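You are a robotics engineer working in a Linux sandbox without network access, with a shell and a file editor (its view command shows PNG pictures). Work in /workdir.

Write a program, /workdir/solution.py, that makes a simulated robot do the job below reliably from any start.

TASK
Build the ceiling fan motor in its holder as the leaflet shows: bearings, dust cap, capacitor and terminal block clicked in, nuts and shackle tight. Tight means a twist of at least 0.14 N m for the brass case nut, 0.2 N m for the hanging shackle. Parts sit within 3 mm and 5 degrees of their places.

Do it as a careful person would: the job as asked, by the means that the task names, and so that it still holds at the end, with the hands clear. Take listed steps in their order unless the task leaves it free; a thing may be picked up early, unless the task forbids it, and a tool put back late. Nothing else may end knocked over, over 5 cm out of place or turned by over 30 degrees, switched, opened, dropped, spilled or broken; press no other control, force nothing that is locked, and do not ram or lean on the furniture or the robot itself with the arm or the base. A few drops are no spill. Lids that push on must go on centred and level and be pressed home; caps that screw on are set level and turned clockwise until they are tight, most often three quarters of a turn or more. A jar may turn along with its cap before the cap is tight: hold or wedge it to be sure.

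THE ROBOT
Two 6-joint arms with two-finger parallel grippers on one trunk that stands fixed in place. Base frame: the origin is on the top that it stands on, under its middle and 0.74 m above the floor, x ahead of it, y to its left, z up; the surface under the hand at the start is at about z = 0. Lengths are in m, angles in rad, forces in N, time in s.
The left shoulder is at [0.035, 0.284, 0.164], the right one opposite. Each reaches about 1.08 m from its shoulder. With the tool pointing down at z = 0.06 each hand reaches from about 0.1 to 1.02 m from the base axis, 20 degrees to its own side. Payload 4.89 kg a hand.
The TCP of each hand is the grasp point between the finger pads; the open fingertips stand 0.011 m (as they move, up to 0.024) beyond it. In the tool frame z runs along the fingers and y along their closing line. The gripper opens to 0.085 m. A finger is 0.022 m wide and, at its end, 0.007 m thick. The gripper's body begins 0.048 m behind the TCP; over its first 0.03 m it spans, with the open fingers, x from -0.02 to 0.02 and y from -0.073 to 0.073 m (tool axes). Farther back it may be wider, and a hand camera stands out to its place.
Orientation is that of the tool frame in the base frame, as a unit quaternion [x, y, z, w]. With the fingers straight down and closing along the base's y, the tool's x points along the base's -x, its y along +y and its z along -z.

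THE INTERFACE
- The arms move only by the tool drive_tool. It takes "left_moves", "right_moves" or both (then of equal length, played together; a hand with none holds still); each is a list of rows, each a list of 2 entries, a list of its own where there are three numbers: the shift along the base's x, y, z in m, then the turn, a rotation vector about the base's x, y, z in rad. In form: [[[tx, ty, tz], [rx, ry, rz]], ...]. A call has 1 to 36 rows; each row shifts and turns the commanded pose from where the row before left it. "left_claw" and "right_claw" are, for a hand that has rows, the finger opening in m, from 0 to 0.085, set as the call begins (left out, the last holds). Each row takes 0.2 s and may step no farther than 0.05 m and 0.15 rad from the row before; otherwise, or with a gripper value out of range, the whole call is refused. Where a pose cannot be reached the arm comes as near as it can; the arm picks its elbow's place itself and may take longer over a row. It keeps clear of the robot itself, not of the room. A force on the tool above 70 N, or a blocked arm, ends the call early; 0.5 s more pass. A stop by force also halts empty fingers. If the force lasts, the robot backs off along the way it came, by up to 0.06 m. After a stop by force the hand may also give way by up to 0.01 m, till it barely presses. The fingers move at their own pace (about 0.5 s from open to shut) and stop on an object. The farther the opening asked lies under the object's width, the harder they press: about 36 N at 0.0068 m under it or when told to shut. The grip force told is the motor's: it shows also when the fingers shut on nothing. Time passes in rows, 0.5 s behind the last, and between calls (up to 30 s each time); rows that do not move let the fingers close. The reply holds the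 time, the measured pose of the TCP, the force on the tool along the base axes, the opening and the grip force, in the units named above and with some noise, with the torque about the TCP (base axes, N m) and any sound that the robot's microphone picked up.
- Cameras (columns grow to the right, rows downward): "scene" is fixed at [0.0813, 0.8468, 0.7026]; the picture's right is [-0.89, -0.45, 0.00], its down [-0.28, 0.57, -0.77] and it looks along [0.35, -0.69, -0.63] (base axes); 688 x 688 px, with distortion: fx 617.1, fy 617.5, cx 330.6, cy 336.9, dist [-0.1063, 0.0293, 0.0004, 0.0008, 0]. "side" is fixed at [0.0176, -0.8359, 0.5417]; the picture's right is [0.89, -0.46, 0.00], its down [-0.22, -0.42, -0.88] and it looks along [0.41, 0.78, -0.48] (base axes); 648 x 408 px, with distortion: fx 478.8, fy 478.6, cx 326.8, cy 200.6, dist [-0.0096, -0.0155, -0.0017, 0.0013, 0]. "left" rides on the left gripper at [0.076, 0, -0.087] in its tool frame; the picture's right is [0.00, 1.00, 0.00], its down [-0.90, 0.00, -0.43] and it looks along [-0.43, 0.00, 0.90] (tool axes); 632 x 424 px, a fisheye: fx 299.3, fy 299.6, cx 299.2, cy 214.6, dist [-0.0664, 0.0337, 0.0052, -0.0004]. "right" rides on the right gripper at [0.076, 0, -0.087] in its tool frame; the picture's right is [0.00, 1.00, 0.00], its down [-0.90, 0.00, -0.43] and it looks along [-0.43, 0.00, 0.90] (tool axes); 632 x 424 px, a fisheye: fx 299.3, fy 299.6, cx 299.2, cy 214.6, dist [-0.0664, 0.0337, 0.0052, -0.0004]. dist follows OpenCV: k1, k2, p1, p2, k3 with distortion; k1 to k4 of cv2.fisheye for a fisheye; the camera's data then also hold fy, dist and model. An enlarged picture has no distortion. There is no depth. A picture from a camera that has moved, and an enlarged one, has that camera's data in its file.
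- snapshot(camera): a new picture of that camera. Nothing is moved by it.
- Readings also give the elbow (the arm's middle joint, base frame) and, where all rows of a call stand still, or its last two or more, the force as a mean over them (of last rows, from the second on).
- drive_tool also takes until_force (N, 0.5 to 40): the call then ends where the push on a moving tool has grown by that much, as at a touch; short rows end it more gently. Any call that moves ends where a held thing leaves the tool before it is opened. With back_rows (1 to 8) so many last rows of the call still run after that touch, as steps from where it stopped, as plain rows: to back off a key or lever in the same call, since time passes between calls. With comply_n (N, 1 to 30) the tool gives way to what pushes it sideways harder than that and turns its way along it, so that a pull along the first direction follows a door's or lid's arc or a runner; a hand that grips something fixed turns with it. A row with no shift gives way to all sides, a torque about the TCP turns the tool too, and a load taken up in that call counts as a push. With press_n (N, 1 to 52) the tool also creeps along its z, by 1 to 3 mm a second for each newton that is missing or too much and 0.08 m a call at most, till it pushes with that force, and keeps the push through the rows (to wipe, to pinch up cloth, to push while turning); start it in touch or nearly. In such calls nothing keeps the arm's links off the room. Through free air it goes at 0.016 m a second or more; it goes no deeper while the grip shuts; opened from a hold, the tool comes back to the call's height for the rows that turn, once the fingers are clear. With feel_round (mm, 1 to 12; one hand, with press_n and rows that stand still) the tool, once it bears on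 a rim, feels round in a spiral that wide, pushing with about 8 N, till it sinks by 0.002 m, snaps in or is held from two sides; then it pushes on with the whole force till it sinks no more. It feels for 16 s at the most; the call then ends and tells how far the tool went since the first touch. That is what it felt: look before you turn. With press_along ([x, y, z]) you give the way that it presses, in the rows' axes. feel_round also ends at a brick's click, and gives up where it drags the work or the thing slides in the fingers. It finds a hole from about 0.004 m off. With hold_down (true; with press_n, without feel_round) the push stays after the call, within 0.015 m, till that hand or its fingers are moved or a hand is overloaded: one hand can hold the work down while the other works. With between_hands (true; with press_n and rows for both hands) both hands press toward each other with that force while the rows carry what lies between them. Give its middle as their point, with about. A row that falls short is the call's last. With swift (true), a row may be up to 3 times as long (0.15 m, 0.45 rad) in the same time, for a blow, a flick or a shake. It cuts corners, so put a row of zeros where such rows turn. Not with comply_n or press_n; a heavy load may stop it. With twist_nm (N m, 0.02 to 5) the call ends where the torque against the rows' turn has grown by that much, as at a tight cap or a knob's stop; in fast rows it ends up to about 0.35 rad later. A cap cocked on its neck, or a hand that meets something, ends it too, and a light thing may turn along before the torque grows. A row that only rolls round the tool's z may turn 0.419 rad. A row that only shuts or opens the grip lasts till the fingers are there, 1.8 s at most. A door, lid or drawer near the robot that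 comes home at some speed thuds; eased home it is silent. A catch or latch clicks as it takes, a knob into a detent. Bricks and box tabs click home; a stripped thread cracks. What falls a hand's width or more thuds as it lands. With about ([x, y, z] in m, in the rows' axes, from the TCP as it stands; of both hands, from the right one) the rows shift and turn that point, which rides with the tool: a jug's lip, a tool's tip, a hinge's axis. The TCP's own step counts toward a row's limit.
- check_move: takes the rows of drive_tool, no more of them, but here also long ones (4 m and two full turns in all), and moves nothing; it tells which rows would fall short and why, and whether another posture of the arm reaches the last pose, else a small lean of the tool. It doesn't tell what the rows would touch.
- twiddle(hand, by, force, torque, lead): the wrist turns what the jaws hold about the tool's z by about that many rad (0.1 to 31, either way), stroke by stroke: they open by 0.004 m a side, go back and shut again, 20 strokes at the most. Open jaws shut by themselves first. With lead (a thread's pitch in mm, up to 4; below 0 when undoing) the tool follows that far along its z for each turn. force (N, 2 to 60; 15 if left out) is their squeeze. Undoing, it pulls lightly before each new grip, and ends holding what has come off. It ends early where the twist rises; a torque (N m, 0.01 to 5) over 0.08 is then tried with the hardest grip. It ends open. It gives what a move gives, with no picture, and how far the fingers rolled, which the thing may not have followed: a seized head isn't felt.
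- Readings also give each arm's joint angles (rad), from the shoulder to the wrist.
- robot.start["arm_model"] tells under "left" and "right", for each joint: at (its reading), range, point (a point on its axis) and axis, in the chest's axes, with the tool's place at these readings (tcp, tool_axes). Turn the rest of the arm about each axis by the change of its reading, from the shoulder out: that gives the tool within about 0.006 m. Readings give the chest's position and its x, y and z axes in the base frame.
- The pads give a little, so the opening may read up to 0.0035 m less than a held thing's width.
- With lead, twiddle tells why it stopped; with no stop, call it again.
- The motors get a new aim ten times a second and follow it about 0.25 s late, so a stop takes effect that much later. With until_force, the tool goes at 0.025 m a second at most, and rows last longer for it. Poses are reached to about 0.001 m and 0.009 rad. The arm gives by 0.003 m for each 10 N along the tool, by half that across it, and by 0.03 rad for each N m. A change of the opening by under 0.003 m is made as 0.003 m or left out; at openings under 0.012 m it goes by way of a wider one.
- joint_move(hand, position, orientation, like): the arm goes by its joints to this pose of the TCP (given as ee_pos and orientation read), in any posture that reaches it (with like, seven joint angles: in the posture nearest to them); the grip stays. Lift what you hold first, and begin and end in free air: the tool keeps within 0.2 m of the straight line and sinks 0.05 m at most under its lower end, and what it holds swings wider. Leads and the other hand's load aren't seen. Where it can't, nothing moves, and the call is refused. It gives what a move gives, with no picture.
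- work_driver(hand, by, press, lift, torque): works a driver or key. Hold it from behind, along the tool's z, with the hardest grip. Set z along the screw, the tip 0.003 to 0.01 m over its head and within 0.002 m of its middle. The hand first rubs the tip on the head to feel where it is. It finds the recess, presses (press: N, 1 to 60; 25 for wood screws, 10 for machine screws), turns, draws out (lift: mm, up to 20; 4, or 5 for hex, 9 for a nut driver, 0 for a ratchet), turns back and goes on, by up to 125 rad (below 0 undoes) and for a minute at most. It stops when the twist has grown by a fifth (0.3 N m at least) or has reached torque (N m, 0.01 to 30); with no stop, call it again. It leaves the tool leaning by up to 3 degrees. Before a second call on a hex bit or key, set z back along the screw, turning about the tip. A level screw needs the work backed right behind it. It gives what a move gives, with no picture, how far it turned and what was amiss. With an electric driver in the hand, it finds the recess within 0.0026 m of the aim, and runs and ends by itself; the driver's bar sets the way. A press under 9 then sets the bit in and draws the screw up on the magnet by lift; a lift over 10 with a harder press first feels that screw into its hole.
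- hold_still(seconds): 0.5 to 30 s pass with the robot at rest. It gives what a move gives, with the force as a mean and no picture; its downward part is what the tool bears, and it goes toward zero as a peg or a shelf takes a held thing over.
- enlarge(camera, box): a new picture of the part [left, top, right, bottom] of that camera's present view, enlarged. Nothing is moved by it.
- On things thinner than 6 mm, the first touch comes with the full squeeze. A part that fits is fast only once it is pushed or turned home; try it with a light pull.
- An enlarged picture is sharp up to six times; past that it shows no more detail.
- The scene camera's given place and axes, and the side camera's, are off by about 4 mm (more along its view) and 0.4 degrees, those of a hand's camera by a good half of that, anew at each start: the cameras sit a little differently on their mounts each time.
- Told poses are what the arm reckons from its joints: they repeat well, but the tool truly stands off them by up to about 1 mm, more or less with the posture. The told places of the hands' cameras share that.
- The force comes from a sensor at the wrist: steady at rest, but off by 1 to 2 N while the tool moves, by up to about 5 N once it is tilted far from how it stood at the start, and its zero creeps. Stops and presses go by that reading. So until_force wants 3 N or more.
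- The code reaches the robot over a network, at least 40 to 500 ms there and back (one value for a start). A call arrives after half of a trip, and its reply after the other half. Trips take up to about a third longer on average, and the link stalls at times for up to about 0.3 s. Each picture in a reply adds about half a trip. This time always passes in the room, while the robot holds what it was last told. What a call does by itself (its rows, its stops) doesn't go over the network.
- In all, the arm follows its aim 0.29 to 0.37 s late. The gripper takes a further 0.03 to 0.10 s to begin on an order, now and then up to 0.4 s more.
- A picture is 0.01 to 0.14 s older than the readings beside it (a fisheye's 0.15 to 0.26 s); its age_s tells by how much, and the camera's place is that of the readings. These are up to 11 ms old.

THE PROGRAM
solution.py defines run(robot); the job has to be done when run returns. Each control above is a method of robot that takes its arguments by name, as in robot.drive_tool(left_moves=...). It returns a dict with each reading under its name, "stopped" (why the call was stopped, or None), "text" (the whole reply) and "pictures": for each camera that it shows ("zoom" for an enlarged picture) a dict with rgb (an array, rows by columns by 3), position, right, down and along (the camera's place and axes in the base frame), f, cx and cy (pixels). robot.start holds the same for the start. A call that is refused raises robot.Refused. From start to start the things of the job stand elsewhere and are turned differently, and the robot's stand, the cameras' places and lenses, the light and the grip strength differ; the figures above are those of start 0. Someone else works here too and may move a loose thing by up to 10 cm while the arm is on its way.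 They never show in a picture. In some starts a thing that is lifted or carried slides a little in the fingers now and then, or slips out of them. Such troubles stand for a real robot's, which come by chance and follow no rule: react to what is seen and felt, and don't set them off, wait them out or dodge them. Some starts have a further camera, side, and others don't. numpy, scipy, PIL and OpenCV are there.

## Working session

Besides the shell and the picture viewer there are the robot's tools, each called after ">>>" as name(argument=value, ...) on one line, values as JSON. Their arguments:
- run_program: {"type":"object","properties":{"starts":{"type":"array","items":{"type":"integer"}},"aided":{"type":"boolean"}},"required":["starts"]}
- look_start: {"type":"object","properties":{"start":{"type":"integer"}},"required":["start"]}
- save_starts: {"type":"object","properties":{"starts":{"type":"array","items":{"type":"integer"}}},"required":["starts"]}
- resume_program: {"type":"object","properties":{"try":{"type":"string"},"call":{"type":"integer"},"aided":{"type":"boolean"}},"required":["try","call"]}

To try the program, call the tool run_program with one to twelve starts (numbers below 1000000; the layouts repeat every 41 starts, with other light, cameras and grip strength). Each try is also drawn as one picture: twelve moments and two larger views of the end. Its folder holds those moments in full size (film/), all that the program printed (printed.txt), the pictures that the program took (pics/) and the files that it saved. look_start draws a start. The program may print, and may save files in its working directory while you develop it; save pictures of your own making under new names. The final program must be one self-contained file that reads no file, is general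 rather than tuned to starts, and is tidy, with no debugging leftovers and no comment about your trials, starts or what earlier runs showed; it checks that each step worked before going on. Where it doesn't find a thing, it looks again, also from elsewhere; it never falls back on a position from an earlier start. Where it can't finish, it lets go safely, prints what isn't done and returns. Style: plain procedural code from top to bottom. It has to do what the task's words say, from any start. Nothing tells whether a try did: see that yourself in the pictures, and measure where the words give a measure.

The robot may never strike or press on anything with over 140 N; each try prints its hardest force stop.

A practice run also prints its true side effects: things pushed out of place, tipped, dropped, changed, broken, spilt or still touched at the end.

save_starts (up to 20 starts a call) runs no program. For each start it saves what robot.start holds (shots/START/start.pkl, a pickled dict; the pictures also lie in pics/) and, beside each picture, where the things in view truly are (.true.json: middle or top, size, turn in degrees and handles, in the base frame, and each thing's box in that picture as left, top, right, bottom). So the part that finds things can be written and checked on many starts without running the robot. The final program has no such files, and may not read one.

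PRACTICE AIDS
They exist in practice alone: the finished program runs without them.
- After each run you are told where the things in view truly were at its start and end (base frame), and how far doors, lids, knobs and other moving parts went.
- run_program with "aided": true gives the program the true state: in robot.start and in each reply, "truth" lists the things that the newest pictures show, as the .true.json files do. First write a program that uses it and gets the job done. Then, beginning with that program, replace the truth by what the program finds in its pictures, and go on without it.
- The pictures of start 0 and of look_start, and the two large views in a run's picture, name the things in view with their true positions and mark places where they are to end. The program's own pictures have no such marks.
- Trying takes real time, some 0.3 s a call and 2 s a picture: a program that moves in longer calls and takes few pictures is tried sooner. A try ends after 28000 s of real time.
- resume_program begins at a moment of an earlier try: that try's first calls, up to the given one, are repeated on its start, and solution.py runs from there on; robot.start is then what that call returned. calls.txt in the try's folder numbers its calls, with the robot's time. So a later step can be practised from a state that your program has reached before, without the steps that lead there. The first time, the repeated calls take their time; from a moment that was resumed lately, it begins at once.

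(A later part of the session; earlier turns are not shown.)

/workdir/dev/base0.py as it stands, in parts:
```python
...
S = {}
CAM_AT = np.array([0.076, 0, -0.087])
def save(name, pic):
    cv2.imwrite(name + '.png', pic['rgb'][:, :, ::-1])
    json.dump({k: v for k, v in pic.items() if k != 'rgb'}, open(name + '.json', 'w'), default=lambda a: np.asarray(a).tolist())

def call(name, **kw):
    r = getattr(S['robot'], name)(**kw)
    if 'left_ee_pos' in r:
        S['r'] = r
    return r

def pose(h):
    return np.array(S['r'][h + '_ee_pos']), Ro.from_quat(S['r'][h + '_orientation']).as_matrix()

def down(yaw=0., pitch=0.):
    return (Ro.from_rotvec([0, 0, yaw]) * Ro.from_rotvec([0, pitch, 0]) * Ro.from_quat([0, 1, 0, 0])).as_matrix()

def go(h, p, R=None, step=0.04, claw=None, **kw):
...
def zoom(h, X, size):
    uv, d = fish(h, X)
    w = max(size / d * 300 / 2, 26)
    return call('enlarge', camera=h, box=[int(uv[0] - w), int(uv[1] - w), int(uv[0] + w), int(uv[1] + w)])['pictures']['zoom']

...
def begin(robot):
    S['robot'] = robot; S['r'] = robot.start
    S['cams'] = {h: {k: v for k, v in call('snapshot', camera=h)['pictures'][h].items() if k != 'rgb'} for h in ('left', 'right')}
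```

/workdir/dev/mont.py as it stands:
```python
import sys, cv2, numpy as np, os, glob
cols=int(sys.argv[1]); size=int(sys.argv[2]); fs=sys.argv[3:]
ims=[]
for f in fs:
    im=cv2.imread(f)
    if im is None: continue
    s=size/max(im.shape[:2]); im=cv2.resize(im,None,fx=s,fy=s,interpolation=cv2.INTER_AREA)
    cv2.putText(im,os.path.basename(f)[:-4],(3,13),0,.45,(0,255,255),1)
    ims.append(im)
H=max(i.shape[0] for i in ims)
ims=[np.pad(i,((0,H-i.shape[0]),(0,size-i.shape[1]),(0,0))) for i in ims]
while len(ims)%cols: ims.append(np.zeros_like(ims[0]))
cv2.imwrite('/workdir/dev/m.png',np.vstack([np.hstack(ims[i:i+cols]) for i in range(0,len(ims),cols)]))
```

View /workdir/dev/m.png

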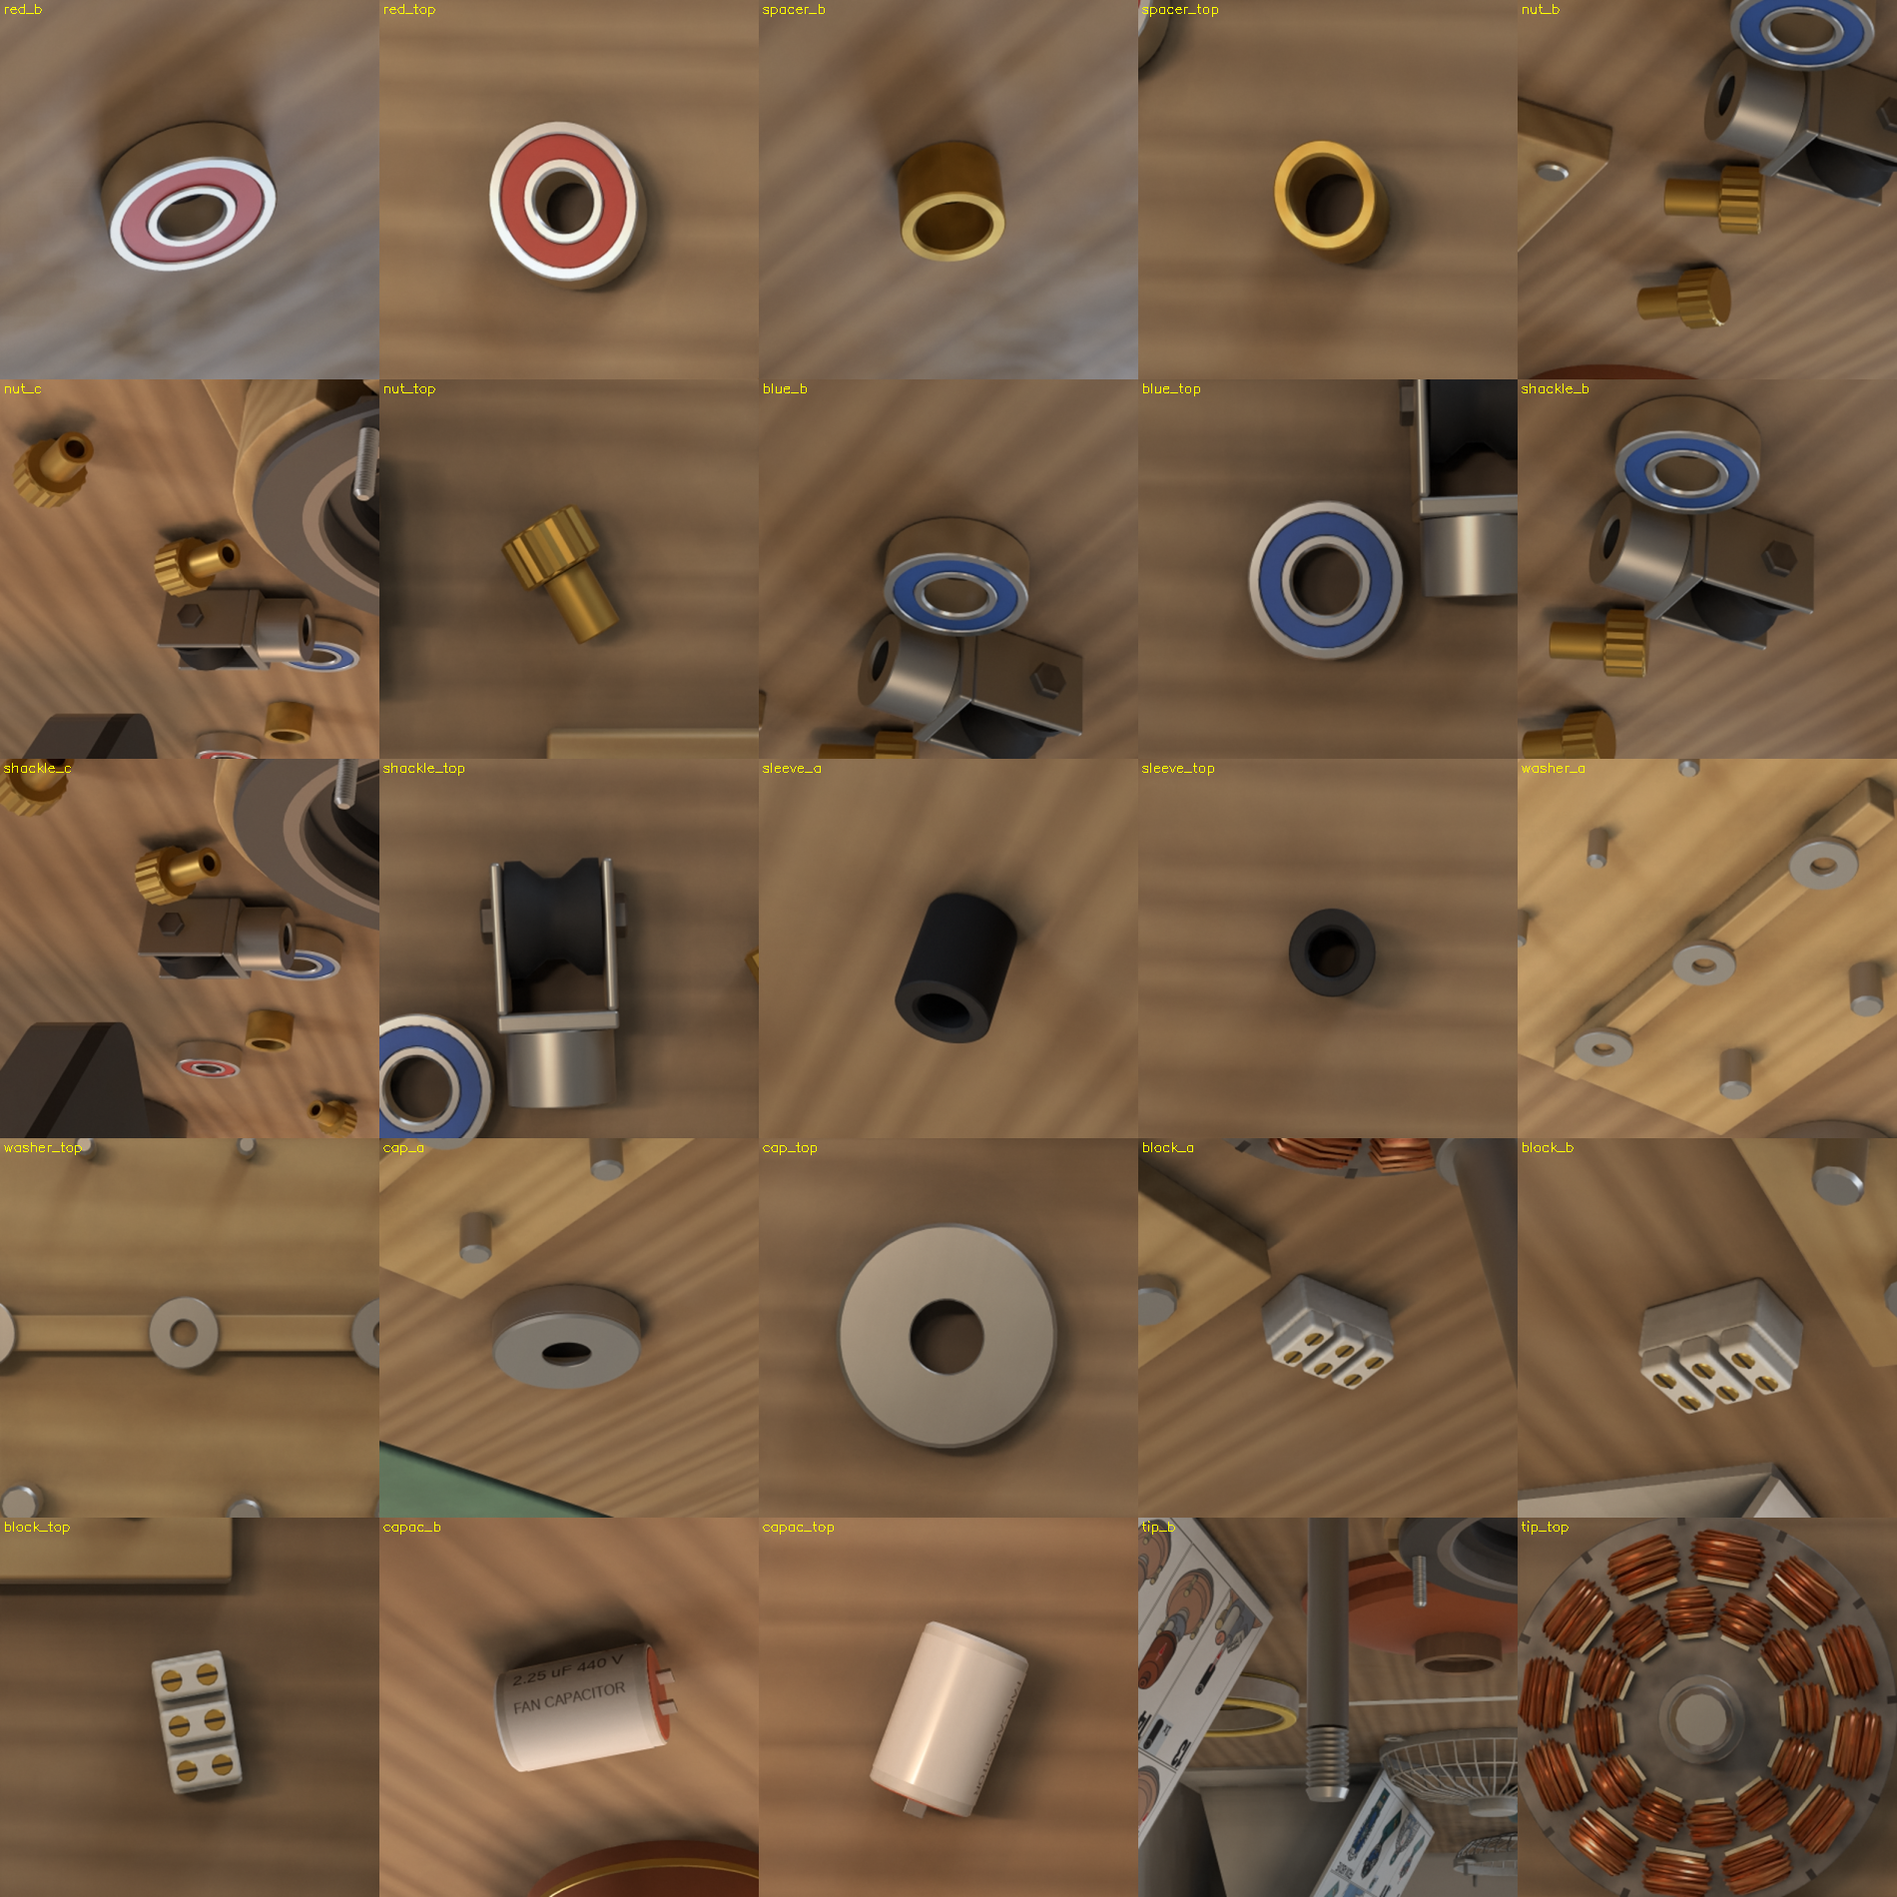

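```bash
cd /workdir/runs/005*; python3 /workdir/dev/mont.py 5 400 case_*.png boss_*.png cover_*.png coverboss_*.png canopy_*.png plate_*.png ring_*.png stator_b.png coil_b.png
```

```text
(no output)
```

View /workdir/dev/m.png

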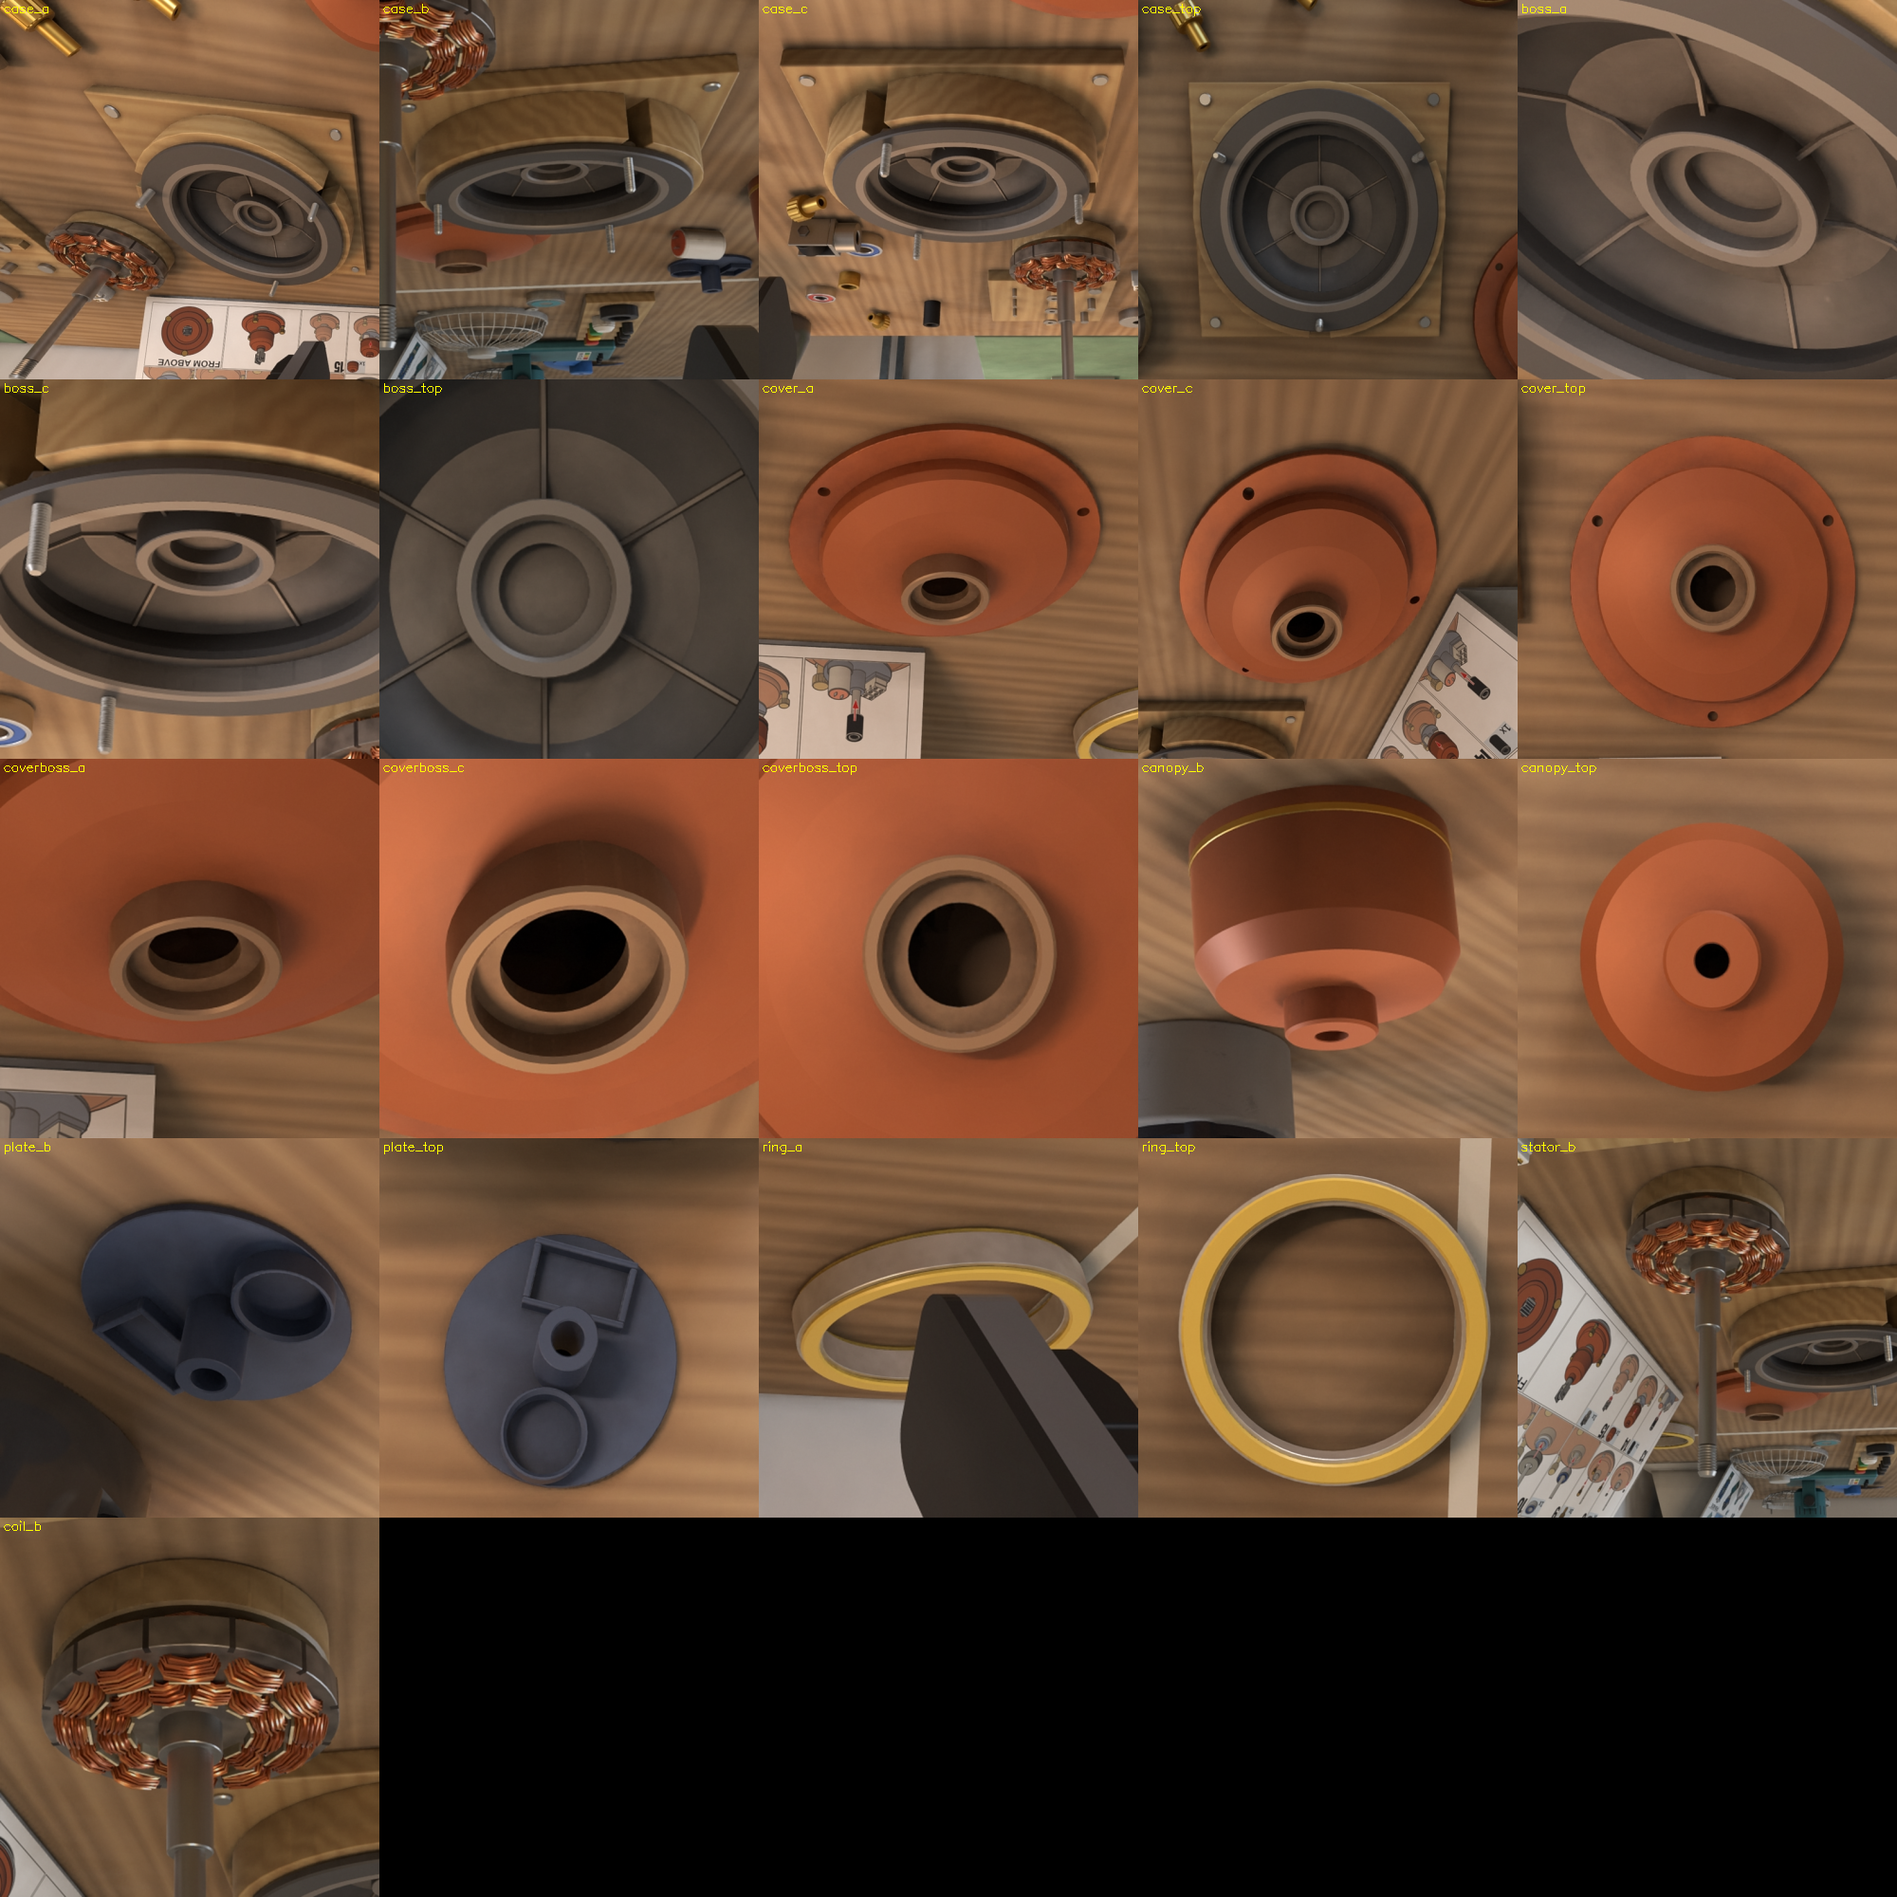

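```bash
cd /workdir
cat > dev/meas.py <<'EOF'
import numpy as np, cv2, json
from scipy.ndimage import map_coordinates, gaussian_filter, maximum_filter
from scipy.optimize import minimize, least_squares
from scipy.spatial.transform import Rotation as Ro
D='/workdir/runs/005_start0/'
def load(n):
    c=json.load(open(D+n+'.json')); c['rgb']=cv2.imread(D+n+'.png')[:,:,::-1]
    c['C']=np.array(c['position'])*1000; c['A']=np.array([c['right'],c['down'],c['along']])
    g=np.sqrt(c['rgb'].astype(np.float32)+4)
    c['gx']=gaussian_filter(g,(1,1,0),order=(0,1,0)); c['gy']=gaussian_filter(g,(1,1,0),order=(1,0,0)); c['n']=n
    return c
def proj(c,X):
    v=(X-c['C'])@c['A'].T
    return v[...,:2]/v[...,2:]*c['f']+[c['cx'],c['cy']]
TH=np.arange(0,2*np.pi,2*np.pi/120); U=np.c_[np.cos(TH),np.sin(TH),0*TH]
def ringscore(c,x,y,z,r,sh=(0,0),cap=.25):
    p=proj(c,np.array([x,y,z])+r*U)+sh
    t=np.roll(p,-1,0)-np.roll(p,1,0); n=np.c_[t[:,1],-t[:,0]]; n/=np.linalg.norm(n,axis=1)[:,None]+1e-9
    mx,my=p[:,:1].astype(np.float32),p[:,1:].astype(np.float32)
    gx=cv2.remap(c['gx'],mx,my,1)[:,0]; gy=cv2.remap(c['gy'],mx,my,1)[:,0]
    a=np.linalg.norm(gx*n[:,:1]+gy*n[:,1:],axis=1); b=np.linalg.norm(gx*n[:,1:]-gy*n[:,:1],axis=1)
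    return (a/(a+cap)-b/(b+cap)).mean()
def align(c,x,y,rings,W=30):
    f=lambda s:-sum(ringscore(c,x,y,z,r,s) for r,z in rings)
    best=min(((f((i,j)),i,j) for i in range(-W,W+1,2) for j in range(-W,W+1,2)))
    o=minimize(f,best[1:],method='Nelder-Mead',options=dict(initial_simplex=np.array(best[1:])+[[0,0],[1,0],[0,1.]]))
    return o.x,-o.fun/len(rings)
EOF
cat > dev/m1.py <<'EOF'
from meas import *
K=[('red_top',184,-294,[(14,10),(8,10)]),('red_b',184,-294,[(14,10),(8,10)]),('spacer_top',227,-244,[(10.7,14)]),('spacer_b',227,-244,[(10.7,14)]),('cap_top',548,-386,[(24.5,12)]),('cap_a',548,-386,[(24,12)]),('blue_top',261,-148,[(15,11)]),('blue_b',261,-148,[(15,11)]),
('washer_top',438,-305,[(8,22)]),('washer_a',438,-305,[(8,22)]),('sleeve_top',301,-342,[(9.3,27)]),('sleeve_a',301,-342,[(9.3,27)]),
('ring_top',621,421,[(60,20)]),('cover_top',440,230,[(80,2)]),('cover_a',440,230,[(80,2)]),('cover_c',440,230,[(80,2)]),('plate_top',204,397,[(40,2)]),('plate_b',204,397,[(40,2)])]
for n,x,y,rings in K:
    c=load(n); s,sc=align(c,x,y,rings)
    d=np.linalg.norm(c['C']-[x,y,0])
    rs=np.arange(2,rings[0][0]*1.25+3,.05); v=np.array([ringscore(c,x,y,rings[0][1],r,s) for r in rs])
    pk=[(round(float(rs[i]),2),round(float(v[i]),2)) for i in range(1,len(rs)-1) if v[i]>.15 and v[i]==v[max(0,i-6):i+7].max()]
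    print(n,(s*d/c['f']).round(1),round(sc,2),pk)
EOF
cd dev; python3 m1.py; cd ..; python3 -c "
import cv2
im=cv2.imread('runs/005_start0/film.png'); print(im.shape)
cv2.imwrite('dev/m.png',im[-int(im.shape[0]*.5):])"
```

```text
red_top [-0.1  0.4] 0.48 [(6.05, 0.47), (6.75, 0.66), (8.15, 0.62), (13.75, 0.65), (15.6, 0.67)]
red_b [-0.5  0.5] 0.61 [(5.6, 0.23), (6.85, 0.67), (8.1, 0.67), (13.75, 0.69), (15.45, 0.68)]
spacer_top [0.  0.2] 0.64 [(7.65, 0.59), (8.3, 0.58), (10.7, 0.64)]
spacer_b [-0.3  1.1] 0.59 [(7.2, 0.27), (8.35, 0.65), (10.5, 0.64)]
cap_top [ 0.6 -0.1] 0.5 [(8.25, 0.47), (23.55, 0.3), (24.35, 0.53), (25.1, 0.3)]
cap_a [-1.1  1. ] 0.53 [(8.15, 0.54), (8.55, 0.53), (23.85, 0.54), (26.15, 0.22)]
blue_top [-0.4 -0.1] 0.6 [(7.45, 0.62), (8.3, 0.55), (9.75, 0.59), (15.0, 0.6), (17.2, 0.63)]
blue_b [-0.2  1.1] 0.59 [(7.5, 0.42), (8.3, 0.37), (9.25, 0.35), (10.15, 0.58), (14.9, 0.61), (17.6, 0.56)]
washer_top [1.2 0.4] 0.55 [(3.0, 0.51), (7.95, 0.56)]
washer_a [-1.2 -0.4] 0.55 [(2.85, 0.53), (7.95, 0.55)]
sleeve_top [ 0.3 -0.2] 0.55 [(5.15, 0.53), (6.1, 0.41), (9.4, 0.57)]
sleeve_a [-2.7 -0.3] 0.54 [(4.85, 0.23), (6.05, 0.4), (9.55, 0.58)]
ring_top [4.9 1.4] 0.33 [(42.7, 0.25), (45.55, 0.27), (46.15, 0.25), (47.8, 0.35), (48.75, 0.36), (49.45, 0.38), (56.7, 0.27), (58.9, 0.3), (59.8, 0.34), (60.95, 0.27)]
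cover_top [1.4 0.3] 0.51 [(12.85, 0.62), (14.4, 0.18), (16.25, 0.25), (17.65, 0.22), (20.2, 0.58), (23.8, 0.58), (64.15, 0.59), (67.35, 0.17), (79.9, 0.51)]
cover_a [0.6 2.6] 0.38 [(62.75, 0.25), (79.25, 0.47), (81.9, 0.26)]
cover_c [2.8 1.2] 0.45 [(63.9, 0.25), (65.95, 0.2), (79.45, 0.54), (81.2, 0.25)]
plate_top [3.  1.6] 0.53 [(40.1, 0.54)]
plate_b [ 0.9 -1.3] 0.5 [(39.9, 0.51), (42.05, 0.21)]
(1000, 1280, 3)
```

View /workdir/dev/m.png

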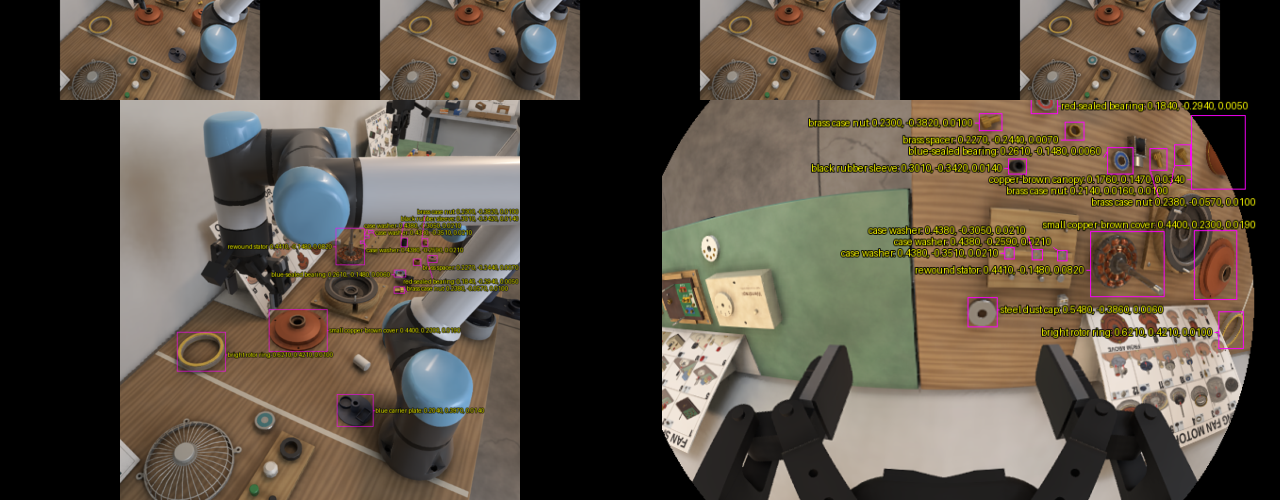

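```bash
cd /workdir/dev; cat > m2.py <<'EOF'
from meas import *
import sys
def acc(cs,x,y,sh,rs,zs):
    out=[]
    for c,s in zip(cs,sh):
        P=np.array([x,y,0])+rs[:,None,None,None]*U[None,None,::2]+zs[None,:,None,None]*[0,0,1]
        p=proj(c,P)+s
        t=np.roll(p,-1,2)-np.roll(p,1,2); n=np.stack([t[...,1],-t[...,0]],-1); n/=np.linalg.norm(n,axis=-1,keepdims=True)+1e-9
        A=[]
        for i in range(len(rs)):
            mx,my=p[i,...,0].astype(np.float32),p[i,...,1].astype(np.float32)
            gx=cv2.remap(c['gx'],mx,my,1); gy=cv2.remap(c['gy'],mx,my,1); m=n[i]
            a=np.linalg.norm(gx*m[...,:1]+gy*m[...,1:],axis=-1); b=np.linalg.norm(gx*m[...,1:]-gy*m[...,:1],axis=-1)
            A.append((a/(a+.2)-b/(b+.2)).mean(1))
        out.append(A)
    return np.array(out)
def peaks(names,x,y,rings,rmax,zmax,thr=.2,W=14,k=16):
    cs=[load(n) for n in names]
    sh=[align(c,x,y,rg,W)[0] for c,rg in zip(cs,rings)]
    rs=np.arange(3,rmax,.15); zs=np.arange(-2,zmax,.25)
    A=acc(cs,x,y,sh,rs,zs); M=A.mean(0)
    I=np.argwhere((M==maximum_filter(M,(5,13)))&(M>thr)); I=sorted(I.tolist(),key=lambda i:-M[tuple(i)])[:k]
    print(names,[(s*330/c['f']).round(1).tolist() for s,c in zip(sh,cs)])
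    print('  ',' '.join(f'({rs[i]:.1f},{zs[j]:.1f}|{M[i,j]:.2f})' for i,j in sorted(I)))
if __name__=='__main__':
    peaks(['cover_top','cover_a','cover_c'],440,230,[[(79.7,2.5)]]*3,82,42,.17,k=22)
    peaks(['case_top','case_a','case_b','case_c'],363,35,[[(79.8,40),(66,42)]]*4,90,60,.12,W=0,k=25)
    peaks(['canopy_top','canopy_b'],176,147,[[(5,68),(13.5,68)]]*2,48,72,.18,W=30)
    peaks(['plate_top','plate_b'],204,397,[[(40,2)]]*2,42,32,.2,W=30,k=10)
EOF
python3 m2.py
```

```text
['cover_top', 'cover_a', 'cover_c'] [[1.9, 0.1], [0.9, 2.2], [3.1, 0.7]]
   (12.0,28.0|0.58) (12.1,22.8|0.41) (13.0,29.5|0.29) (14.1,30.8|0.31) (15.0,30.2|0.33) (16.3,29.2|0.36) (17.7,28.0|0.37) (17.7,33.8|0.57) (18.7,35.0|0.61) (18.9,32.2|0.51) (19.2,26.0|0.34) (19.6,19.8|0.34) (19.8,15.2|0.30) (21.6,34.2|0.61) (22.0,23.0|0.46) (22.2,19.5|0.35) (61.6,14.5|0.55) (62.8,8.8|0.34) (63.9,3.2|0.40) (63.9,10.8|0.34) (79.5,2.2|0.56) (80.5,0.5|0.46)
['case_top', 'case_a', 'case_b', 'case_c'] [[-0.0, -0.2], [0.1, -1.7], [0.5, 0.2], [0.9, -0.2]]
   (14.2,26.5|0.32) (15.1,26.8|0.32) (16.8,26.0|0.31) (17.8,25.8|0.31) (17.8,27.5|0.32) (18.4,26.0|0.32) (55.5,39.2|0.29) (56.1,39.0|0.29) (56.5,44.2|0.35) (57.7,43.2|0.34) (58.0,40.5|0.31) (58.6,30.5|0.29) (59.1,47.0|0.35) (59.7,30.2|0.29) (61.3,43.8|0.38) (61.9,42.8|0.38) (61.9,44.8|0.38) (63.6,28.5|0.32) (63.6,30.8|0.30) (63.7,43.8|0.36) (64.2,49.0|0.32) (79.9,43.2|0.29) (80.5,38.0|0.29) (81.3,37.2|0.30) (82.2,36.5|0.30)
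['canopy_top', 'canopy_b'] [[1.6, 1.5], [0.8, -2.4]]
   (4.8,71.2|0.43) (4.9,65.0|0.42) (4.9,68.0|0.59) (5.1,49.5|0.42) (5.1,52.8|0.41) (5.4,71.0|0.42) (5.5,65.0|0.41) (5.7,52.8|0.40) (5.8,49.0|0.39) (13.8,68.2|0.58) (14.4,56.2|0.40) (14.8,67.2|0.48) (36.7,53.2|0.54) (42.0,7.5|0.40) (42.3,5.2|0.42) (43.0,42.0|0.43)
['plate_top', 'plate_b'] [[2.8, 1.4], [1.0, -1.4]]
   (4.0,22.2|0.21) (5.2,26.8|0.59) (9.3,26.8|0.49) (40.0,2.0|0.52)
```

```bash
cd /workdir
cat > dev/kin.py <<'EOF'
BASE = np.array([0.06, -0.42, 0.164])
UP = np.array([0., 0., 1.])
FLIP = {'left': np.array([1., -1., 1.]), 'right': np.ones(3)}

def rot(v):
    return Ro.from_rotvec(v).as_matrix()

def unit(v):
    return np.asarray(v, float) / (np.linalg.norm(v) + 1e-12)

def joints_for(hand, p, R):
    m = FLIP[hand]
    z, x = R[:, 2] * m, R[:, 0] * m
    w = p * m - 0.242 * z - BASE
    r = np.hypot(w[0], w[1])
    if r < 0.14:
        return None
    q1 = np.arctan2(w[1], w[0]) - np.arcsin(0.134 / r)
    e, l = np.array([np.cos(q1), np.sin(q1), 0]), np.array([-np.sin(q1), np.cos(q1), 0])
    u = unit(np.cross(z, l))
    a, b = (w - 0.1 * u) @ e, (w - 0.1 * u)[2]
    c = (a * a + b * b - 0.425 ** 2 - 0.392 ** 2) / (2 * 0.425 * 0.392)
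    if abs(c) > 1:
        return None
    q3 = np.arccos(c)
    q2 = np.arctan2(a, b) - np.arctan2(0.392 * np.sin(q3), 0.425 + 0.392 * c)
    q4 = q2 + q3 + np.arctan2(u[2], u @ e)
    q6 = np.arctan2(x @ np.cross(u, z), -x @ u)
    return np.array([q1, q2, q3, q4, np.arccos(z @ l), q6])
EOF
python3 - <<'EOF'
import numpy as np, pickle
from scipy.spatial.transform import Rotation as Ro
exec(open('/workdir/dev/kin.py').read())
print(joints_for('left',np.array([0.4407, -0.0003, 0.3279]),Ro.from_quat([0.001, 0.959, 0.001, 0.284]).as_matrix()).round(3),[0.759, 0.002, 1.829, 2.271, 1.957, 0.672])
for s in (0,6,8):
    d=pickle.load(open(f'/workdir/shots/{s}/start.pkl','rb'))
    for h in ('left','right'):
        print(joints_for(h,np.array(d[h+'_ee_pos']),Ro.from_quat(d[h+'_orientation']).as_matrix()).round(3),d[h+'_joint angles'])
print({tuple(np.round(pickle.load(open(f'/workdir/shots/{s}/start.pkl','rb'))['arm_model']['right']['point'][0],3).tolist()) for s in range(20)})
print([[round(pickle.load(open(f'/workdir/shots/{s}/start.pkl','rb'))['pictures']['right'][k]) for k in ('f','cx','cy')] for s in range(8)])
EOF
cat > dev/e3.py <<'EOF'
def run(robot):
    begin(robot)
    # the left camera looks at the right gripper
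    go('left', [0.35, 0.3, 0.35], down(-1.57))
    go('right', [0.36, -0.28, 0.30], down(0))
    R = down(-1.57, -(1.5 - .4464))
    go('left', np.array([0.36, 0.15, 0.37]) - R @ CAM_AT, R)
    def shot(tag):
        call('hold_still', seconds=0.5)
        p = zoom('left', pose('right')[0] + [0, 0, .09], .28); p['tool'] = pose('right'); p['w'] = S['r']['right_width']; save(tag, p)
    shot('g_side')
    go('right', pose('right')[0], down(-1.57)); shot('g_85')
    for w in (50, 20, 0):
        go('right', pose('right')[0], claw=w / 1000); shot(f'g_{w}')
    go('left', [0.35, 0.3, 0.35], down(-1.57))
    go('left', [0.35, 0.45, 0.35], down(0))
    # fingertip reach against opening, on the bare top
    go('right', [0.33, -0.23, 0.3], down(0))
    for w in (0, 10, 20, 30, 40, 50, 65, 85):
        go('right', [0.32, -0.24, 0.032], down(0), claw=w / 1000)
        r = call('hold_still', seconds=0.5); f0 = r['right_ft_force']
        t = r['clock']
        r = call('drive_tool', right_moves=[[[0, 0, -0.001], [0, 0, 0]]] * 26, until_force=4)
        print(w, r['right_width'], f0, r['right_ee_pos'], r['right_ft_force'], r['stopped'], round(r['clock'] - t, 1))
    go('right', [0.32, -0.24, 0.15], down(0), claw=0.02)
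    print(S['r']['right_ee_pos'])
    r = call('drive_tool', right_moves=[[[0, 0, 0], [0, 0, 0]]] * 3); print(r['right_ee_pos'])
    t = time.time()
    r0 = r
    r = call('twiddle', hand='right', by=3.0, force=15, lead=1.0); print(r['text'][:420], r['right_joint angles'], r0['right_joint angles'], r['right_ee_pos'], r['right_width'], r0['clock'], time.time() - t)
    print([l for l in r['text'].split('\n') if not l.startswith(('left', 'right', 'chest'))])
    for p in ([.213, -.484, .02], [.103, -.3, .02], [.2, -.25, .02], [.28, -.42, .02], [.1, -.1, .02]):
        print(p, robot.check_move(right_moves=[[(np.array(p) + [0, 0, .13] - pose('right')[0]).tolist(), [0, 0, 0]], [[0, 0, -.13], [0, 0, 0]]])['text'])
EOF
cat dev/base0.py dev/e3.py > solution.py
```

```text
[7.590e-01 2.000e-03 1.829e+00 2.270e+00 1.956e+00 6.700e-01] [0.759, 0.002, 1.829, 2.271, 1.957, 0.672]
[0.179 0.01  1.597 1.609 1.571 0.181] [0.18, 0.01, 0.0, 1.595, 1.607, 1.571, 0.18]
[0.197 0.04  1.679 1.716 1.57  0.197] [0.197, 0.04, 0.0, 1.679, 1.717, 1.571, 0.199]
[0.47  0.332 1.186 1.518 1.571 0.47 ] [0.471, 0.332, 0.0, 1.187, 1.518, 1.571, 0.471]
[-1.512  0.024  1.623  1.646  1.571 -1.512] [-1.513, 0.023, 0.0, 1.623, 1.646, 1.571, -1.513]
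[0.289 0.126 1.479 1.606 1.573 0.289] [0.29, 0.126, 0.0, 1.48, 1.606, 1.573, 0.29]
[-1.457 -0.356  1.952  1.596  1.571 -1.457] [-1.457, -0.356, 0.0, 1.953, 1.597, 1.571, -1.457]
{(0.06, -0.42, 0.0)}
[[299, 299, 215], [299, 299, 215], [299, 299, 215], [299, 299, 215], [299, 299, 215], [299, 299, 215], [299, 299, 215], [299, 299, 215]]
```

>>> run_program(starts=[0])

```text
start 0: the program ran to its end; ended at 98 s after 54 calls; force stops 0; side effects: none; picture: runs/006_start0/film.png
truly, at the start (base frame, m): bright rotor ring middle [0.621, 0.421, 0.01], turned 5.0 degrees; rewound stator middle [0.441, -0.148, 0.082], turned -69.0 degrees; brass spacer middle [0.227, -0.244, 0.007], turned -83.0 degrees; small copper-brown cover middle [0.44, 0.23, 0.019], turned -90.0 degrees; case washer middle [0.438, -0.259, 0.021], turned -90.0 degrees; case washer middle [0.438, -0.305, 0.021], turned -90.0 degrees; case washer middle [0.438, -0.351, 0.021], turned -90.0 degrees; blue carrier plate middle [0.204, 0.397, 0.014], turned -13.0 degrees; black rubber sleeve middle [0.301, -0.342, 0.014], turned -51.0 degrees; copper-brown canopy middle [0.176, 0.147, 0.034], turned 104.0 degrees; red-sealed bearing middle [0.184, -0.294, 0.005], turned 33.0 degrees; brass case nut middle [0.214, 0.016, 0.01], turned 49.0 degrees; brass case nut middle [0.238, -0.057, 0.01], turned 30.0 degrees; brass case nut middle [0.23, -0.382, 0.01], turned 114.0 degrees; blue-sealed bearing middle [0.261, -0.148, 0.006], turned -2.0 degrees; steel dust cap middle [0.548, -0.386, 0.006], turned 168.0 degrees
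truly, at the end (base frame, m): bright rotor ring middle [0.621, 0.421, 0.01], turned 5.0 degrees; rewound stator middle [0.441, -0.148, 0.082], turned -69.0 degrees; brass spacer middle [0.227, -0.244, 0.007], turned -83.0 degrees; small copper-brown cover middle [0.44, 0.23, 0.019], turned -90.0 degrees; case washer middle [0.438, -0.259, 0.021], turned -90.0 degrees; case washer middle [0.438, -0.305, 0.021], turned -90.0 degrees; case washer middle [0.438, -0.351, 0.021], turned -90.0 degrees; blue carrier plate middle [0.204, 0.397, 0.014], turned -13.0 degrees; black rubber sleeve middle [0.301, -0.342, 0.014], turned -51.0 degrees; copper-brown canopy middle [0.176, 0.147, 0.034], turned 104.0 degrees; red-sealed bearing middle [0.184, -0.294, 0.005], turned 33.0 degrees; brass case nut middle [0.214, 0.016, 0.01], turned 49.0 degrees; brass case nut middle [0.238, -0.057, 0.01], turned 30.0 degrees; brass case nut middle [0.23, -0.382, 0.01], turned 114.0 degrees; blue-sealed bearing middle [0.261, -0.148, 0.006], turned -2.0 degrees; steel dust cap middle [0.548, -0.386, 0.006], turned 168.0 degrees
0 0.0499 [0.1, 0.2, -0.1] [0.32, -0.2399, 0.0207] [-0.2, 0.4, 1.3] stopped in row 14 (right hand): the force on the tool changed by as much as was asked; the commanded pose now lies on the row's line, as far along as the tool got 3.6
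65 0.0651 [-0.2, -0.1, -0.2] [0.3195, -0.2398, 0.0174] [-0.3, 0.5, 1.1] stopped in row 16 (right hand): the force on the tool changed by as much as was asked; the commanded pose now lies on the row's line, as far along as the tool got 4.2
85 0.085 [-0.2, 0.1, 0.0] [0.3208, -0.2402, 0.0105] [-0.2, 0.4, 1.1] stopped in row 24 (right hand): the force on the tool changed by as much as was asked; the commanded pose now lies on the row's line, as far along as the tool got 5.8
[0.3195, -0.2399, 0.1496]
[0.3195, -0.24, 0.1505]
clock: 95.9
left_ee_pos: [0.3496, 0.45, 0.3495]
left_orientation: [0.001, 1.0, 0.0, -0.003]
left_ft_force: [-0.8, -0.3, 0.2]
left_mean force: [-0.72, -0.21, 0.16]
left_torque: [0.04, -0.15, 0.01]
left_width: 0.085
left_grasp_force: 0.0
left_joint angles: [-0.578, -0.56, 0.0, 1.957, 1.391, 1.576, -0.579]
left_elbow: [-0.1249, 0.291, 0.5239]
right_ee_pos: [0.3195, -0.24, 0.1504]
right_orientation: [0.002, 1.0, 0.001, 0 [0.169, -0.419, 0.0, 2.41, 1.997, 1.571, 0.173] [0.169, -0.419, 0.0, 2.41, 1.997, 1.571, 0.173] [0.3195, -0.24, 0.1504] 0.0 93.4 1.258652687072754
['clock: 95.9', 'fingers rolled: 0.0', 'strokes: 0', 'stopped: the jaws are shut, and hold nothing']
[0.213, -0.484, 0.02] right hand would fall short: row 1, 2 (row 1: the arm would meet the robot's body; short by 0.074 m and 0.0 rad; no clear posture reaches the last pose from here; it does with the tool turned by [0.0, 0.524, 0.0] rad about the base axes)
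[0.103, -0.3, 0.02] right hand would fall short: row 1, 2 (row 1: the arm would meet the robot's body; short by 0.086 m and 0.0 rad; no clear posture reaches the last pose from here; it does with the tool turned by [-0.524, 0.0, 0.0] rad about the base axes)
[0.2, -0.25, 0.02] right hand would fall short: row 2 (row 2: the arm would meet the robot's body; short by 0.079 m and 0.0 rad; no clear posture reaches the last pose from here; it does with the tool turned by [-0.262, 0.0, 0.0] rad about the base axes)
[0.28, -0.42, 0.02] right hand would fall short: row 2 (row 2: the arm would meet the robot's body; short by 0.038 m and 0.0 rad; no clear posture reaches the last pose from here; it does with the tool turned by [-0.192, 0.192, 0.0] rad about the base axes)
[0.1, -0.1, 0.02] every row is in reach
```

```bash
cd /workdir/runs/006*; head -8 printed.txt | cut -c1-75; cat > /workdir/dev/m3.py <<'EOF'
import sys; sys.path.insert(0,'/workdir/dev')
import meas; from meas import *
meas.D='/workdir/runs/006_start0/'
out=[]
for n,ax in (('g_side',0),('g_85',1),('g_50',1),('g_20',1)):
    c=load(n); p=np.array(c['tool'][0])*1000; R=np.array(c['tool'][1])
    a=np.arange(-80,110 if ax==0 else 80,1/2.8); z=np.arange(-190,35,1/2.8)
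    X=p+a[None,:,None]*R[:,ax]+z[:,None,None]*R[:,2]
    uv=proj(c,X).astype(np.float32)
    im=cv2.remap(c['rgb'][:,:,::-1].copy(),uv[...,0],uv[...,1],1)
    im=(255*(im/255.)**.55).astype(np.uint8)
    for v in range(-80,110,20):
        u=int((v+80)*2.8); cv2.line(im,(u,0),(u,999),(0,255,255),1); cv2.putText(im,str(v),(u+2,12),0,.4,(0,0,255),1)
    for v in range(-180,35,20):
        u=int((v+190)*2.8); cv2.line(im,(0,u),(999,u),(0,255,255),1); cv2.putText(im,str(v),(2,u-2),0,.4,(0,0,255),1)
    out.append(im); print(n,c['w'],(R.T@(c['C']-p)).round())
cv2.imwrite('/workdir/dev/m.png',np.hstack(out))
EOF
python3 /workdir/dev/m3.py
```

```text
0 0.0 [0.2, 0.5, 0.3] [0.3197, -0.2401, 0.0236] [-0.1, 0.2, 0.5] stopped in
10 0.0101 [0.1, 0.3, -0.4] [0.3198, -0.2397, 0.024] [-0.2, 0.1, 0.6] stoppe
20 0.0199 [0.2, 0.3, 0.0] [0.3205, -0.2407, 0.024] [0.1, 0.3, 0.9] stopped 
30 0.03 [-0.2, 0.0, -0.1] [0.3196, -0.2396, 0.0234] [0.3, 0.1, 0.8] stopped
40 0.0402 [-0.2, 0.4, -0.3] [0.32, -0.2402, 0.0223] [0.3, -0.1, 0.8] stoppe
50 0.0499 [0.1, 0.2, -0.1] [0.32, -0.2399, 0.0207] [-0.2, 0.4, 1.3] stopped
65 0.0651 [-0.2, -0.1, -0.2] [0.3195, -0.2398, 0.0174] [-0.3, 0.5, 1.1] sto
85 0.085 [-0.2, 0.1, 0.0] [0.3208, -0.2402, 0.0105] [-0.2, 0.4, 1.1] stoppe
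g_side 0.085 [  1. 430. -71.]
g_85 0.085 [430.   2. -71.]
g_50 0.0499 [430.   2. -71.]
g_20 0.0199 [430.   2. -71.]
```

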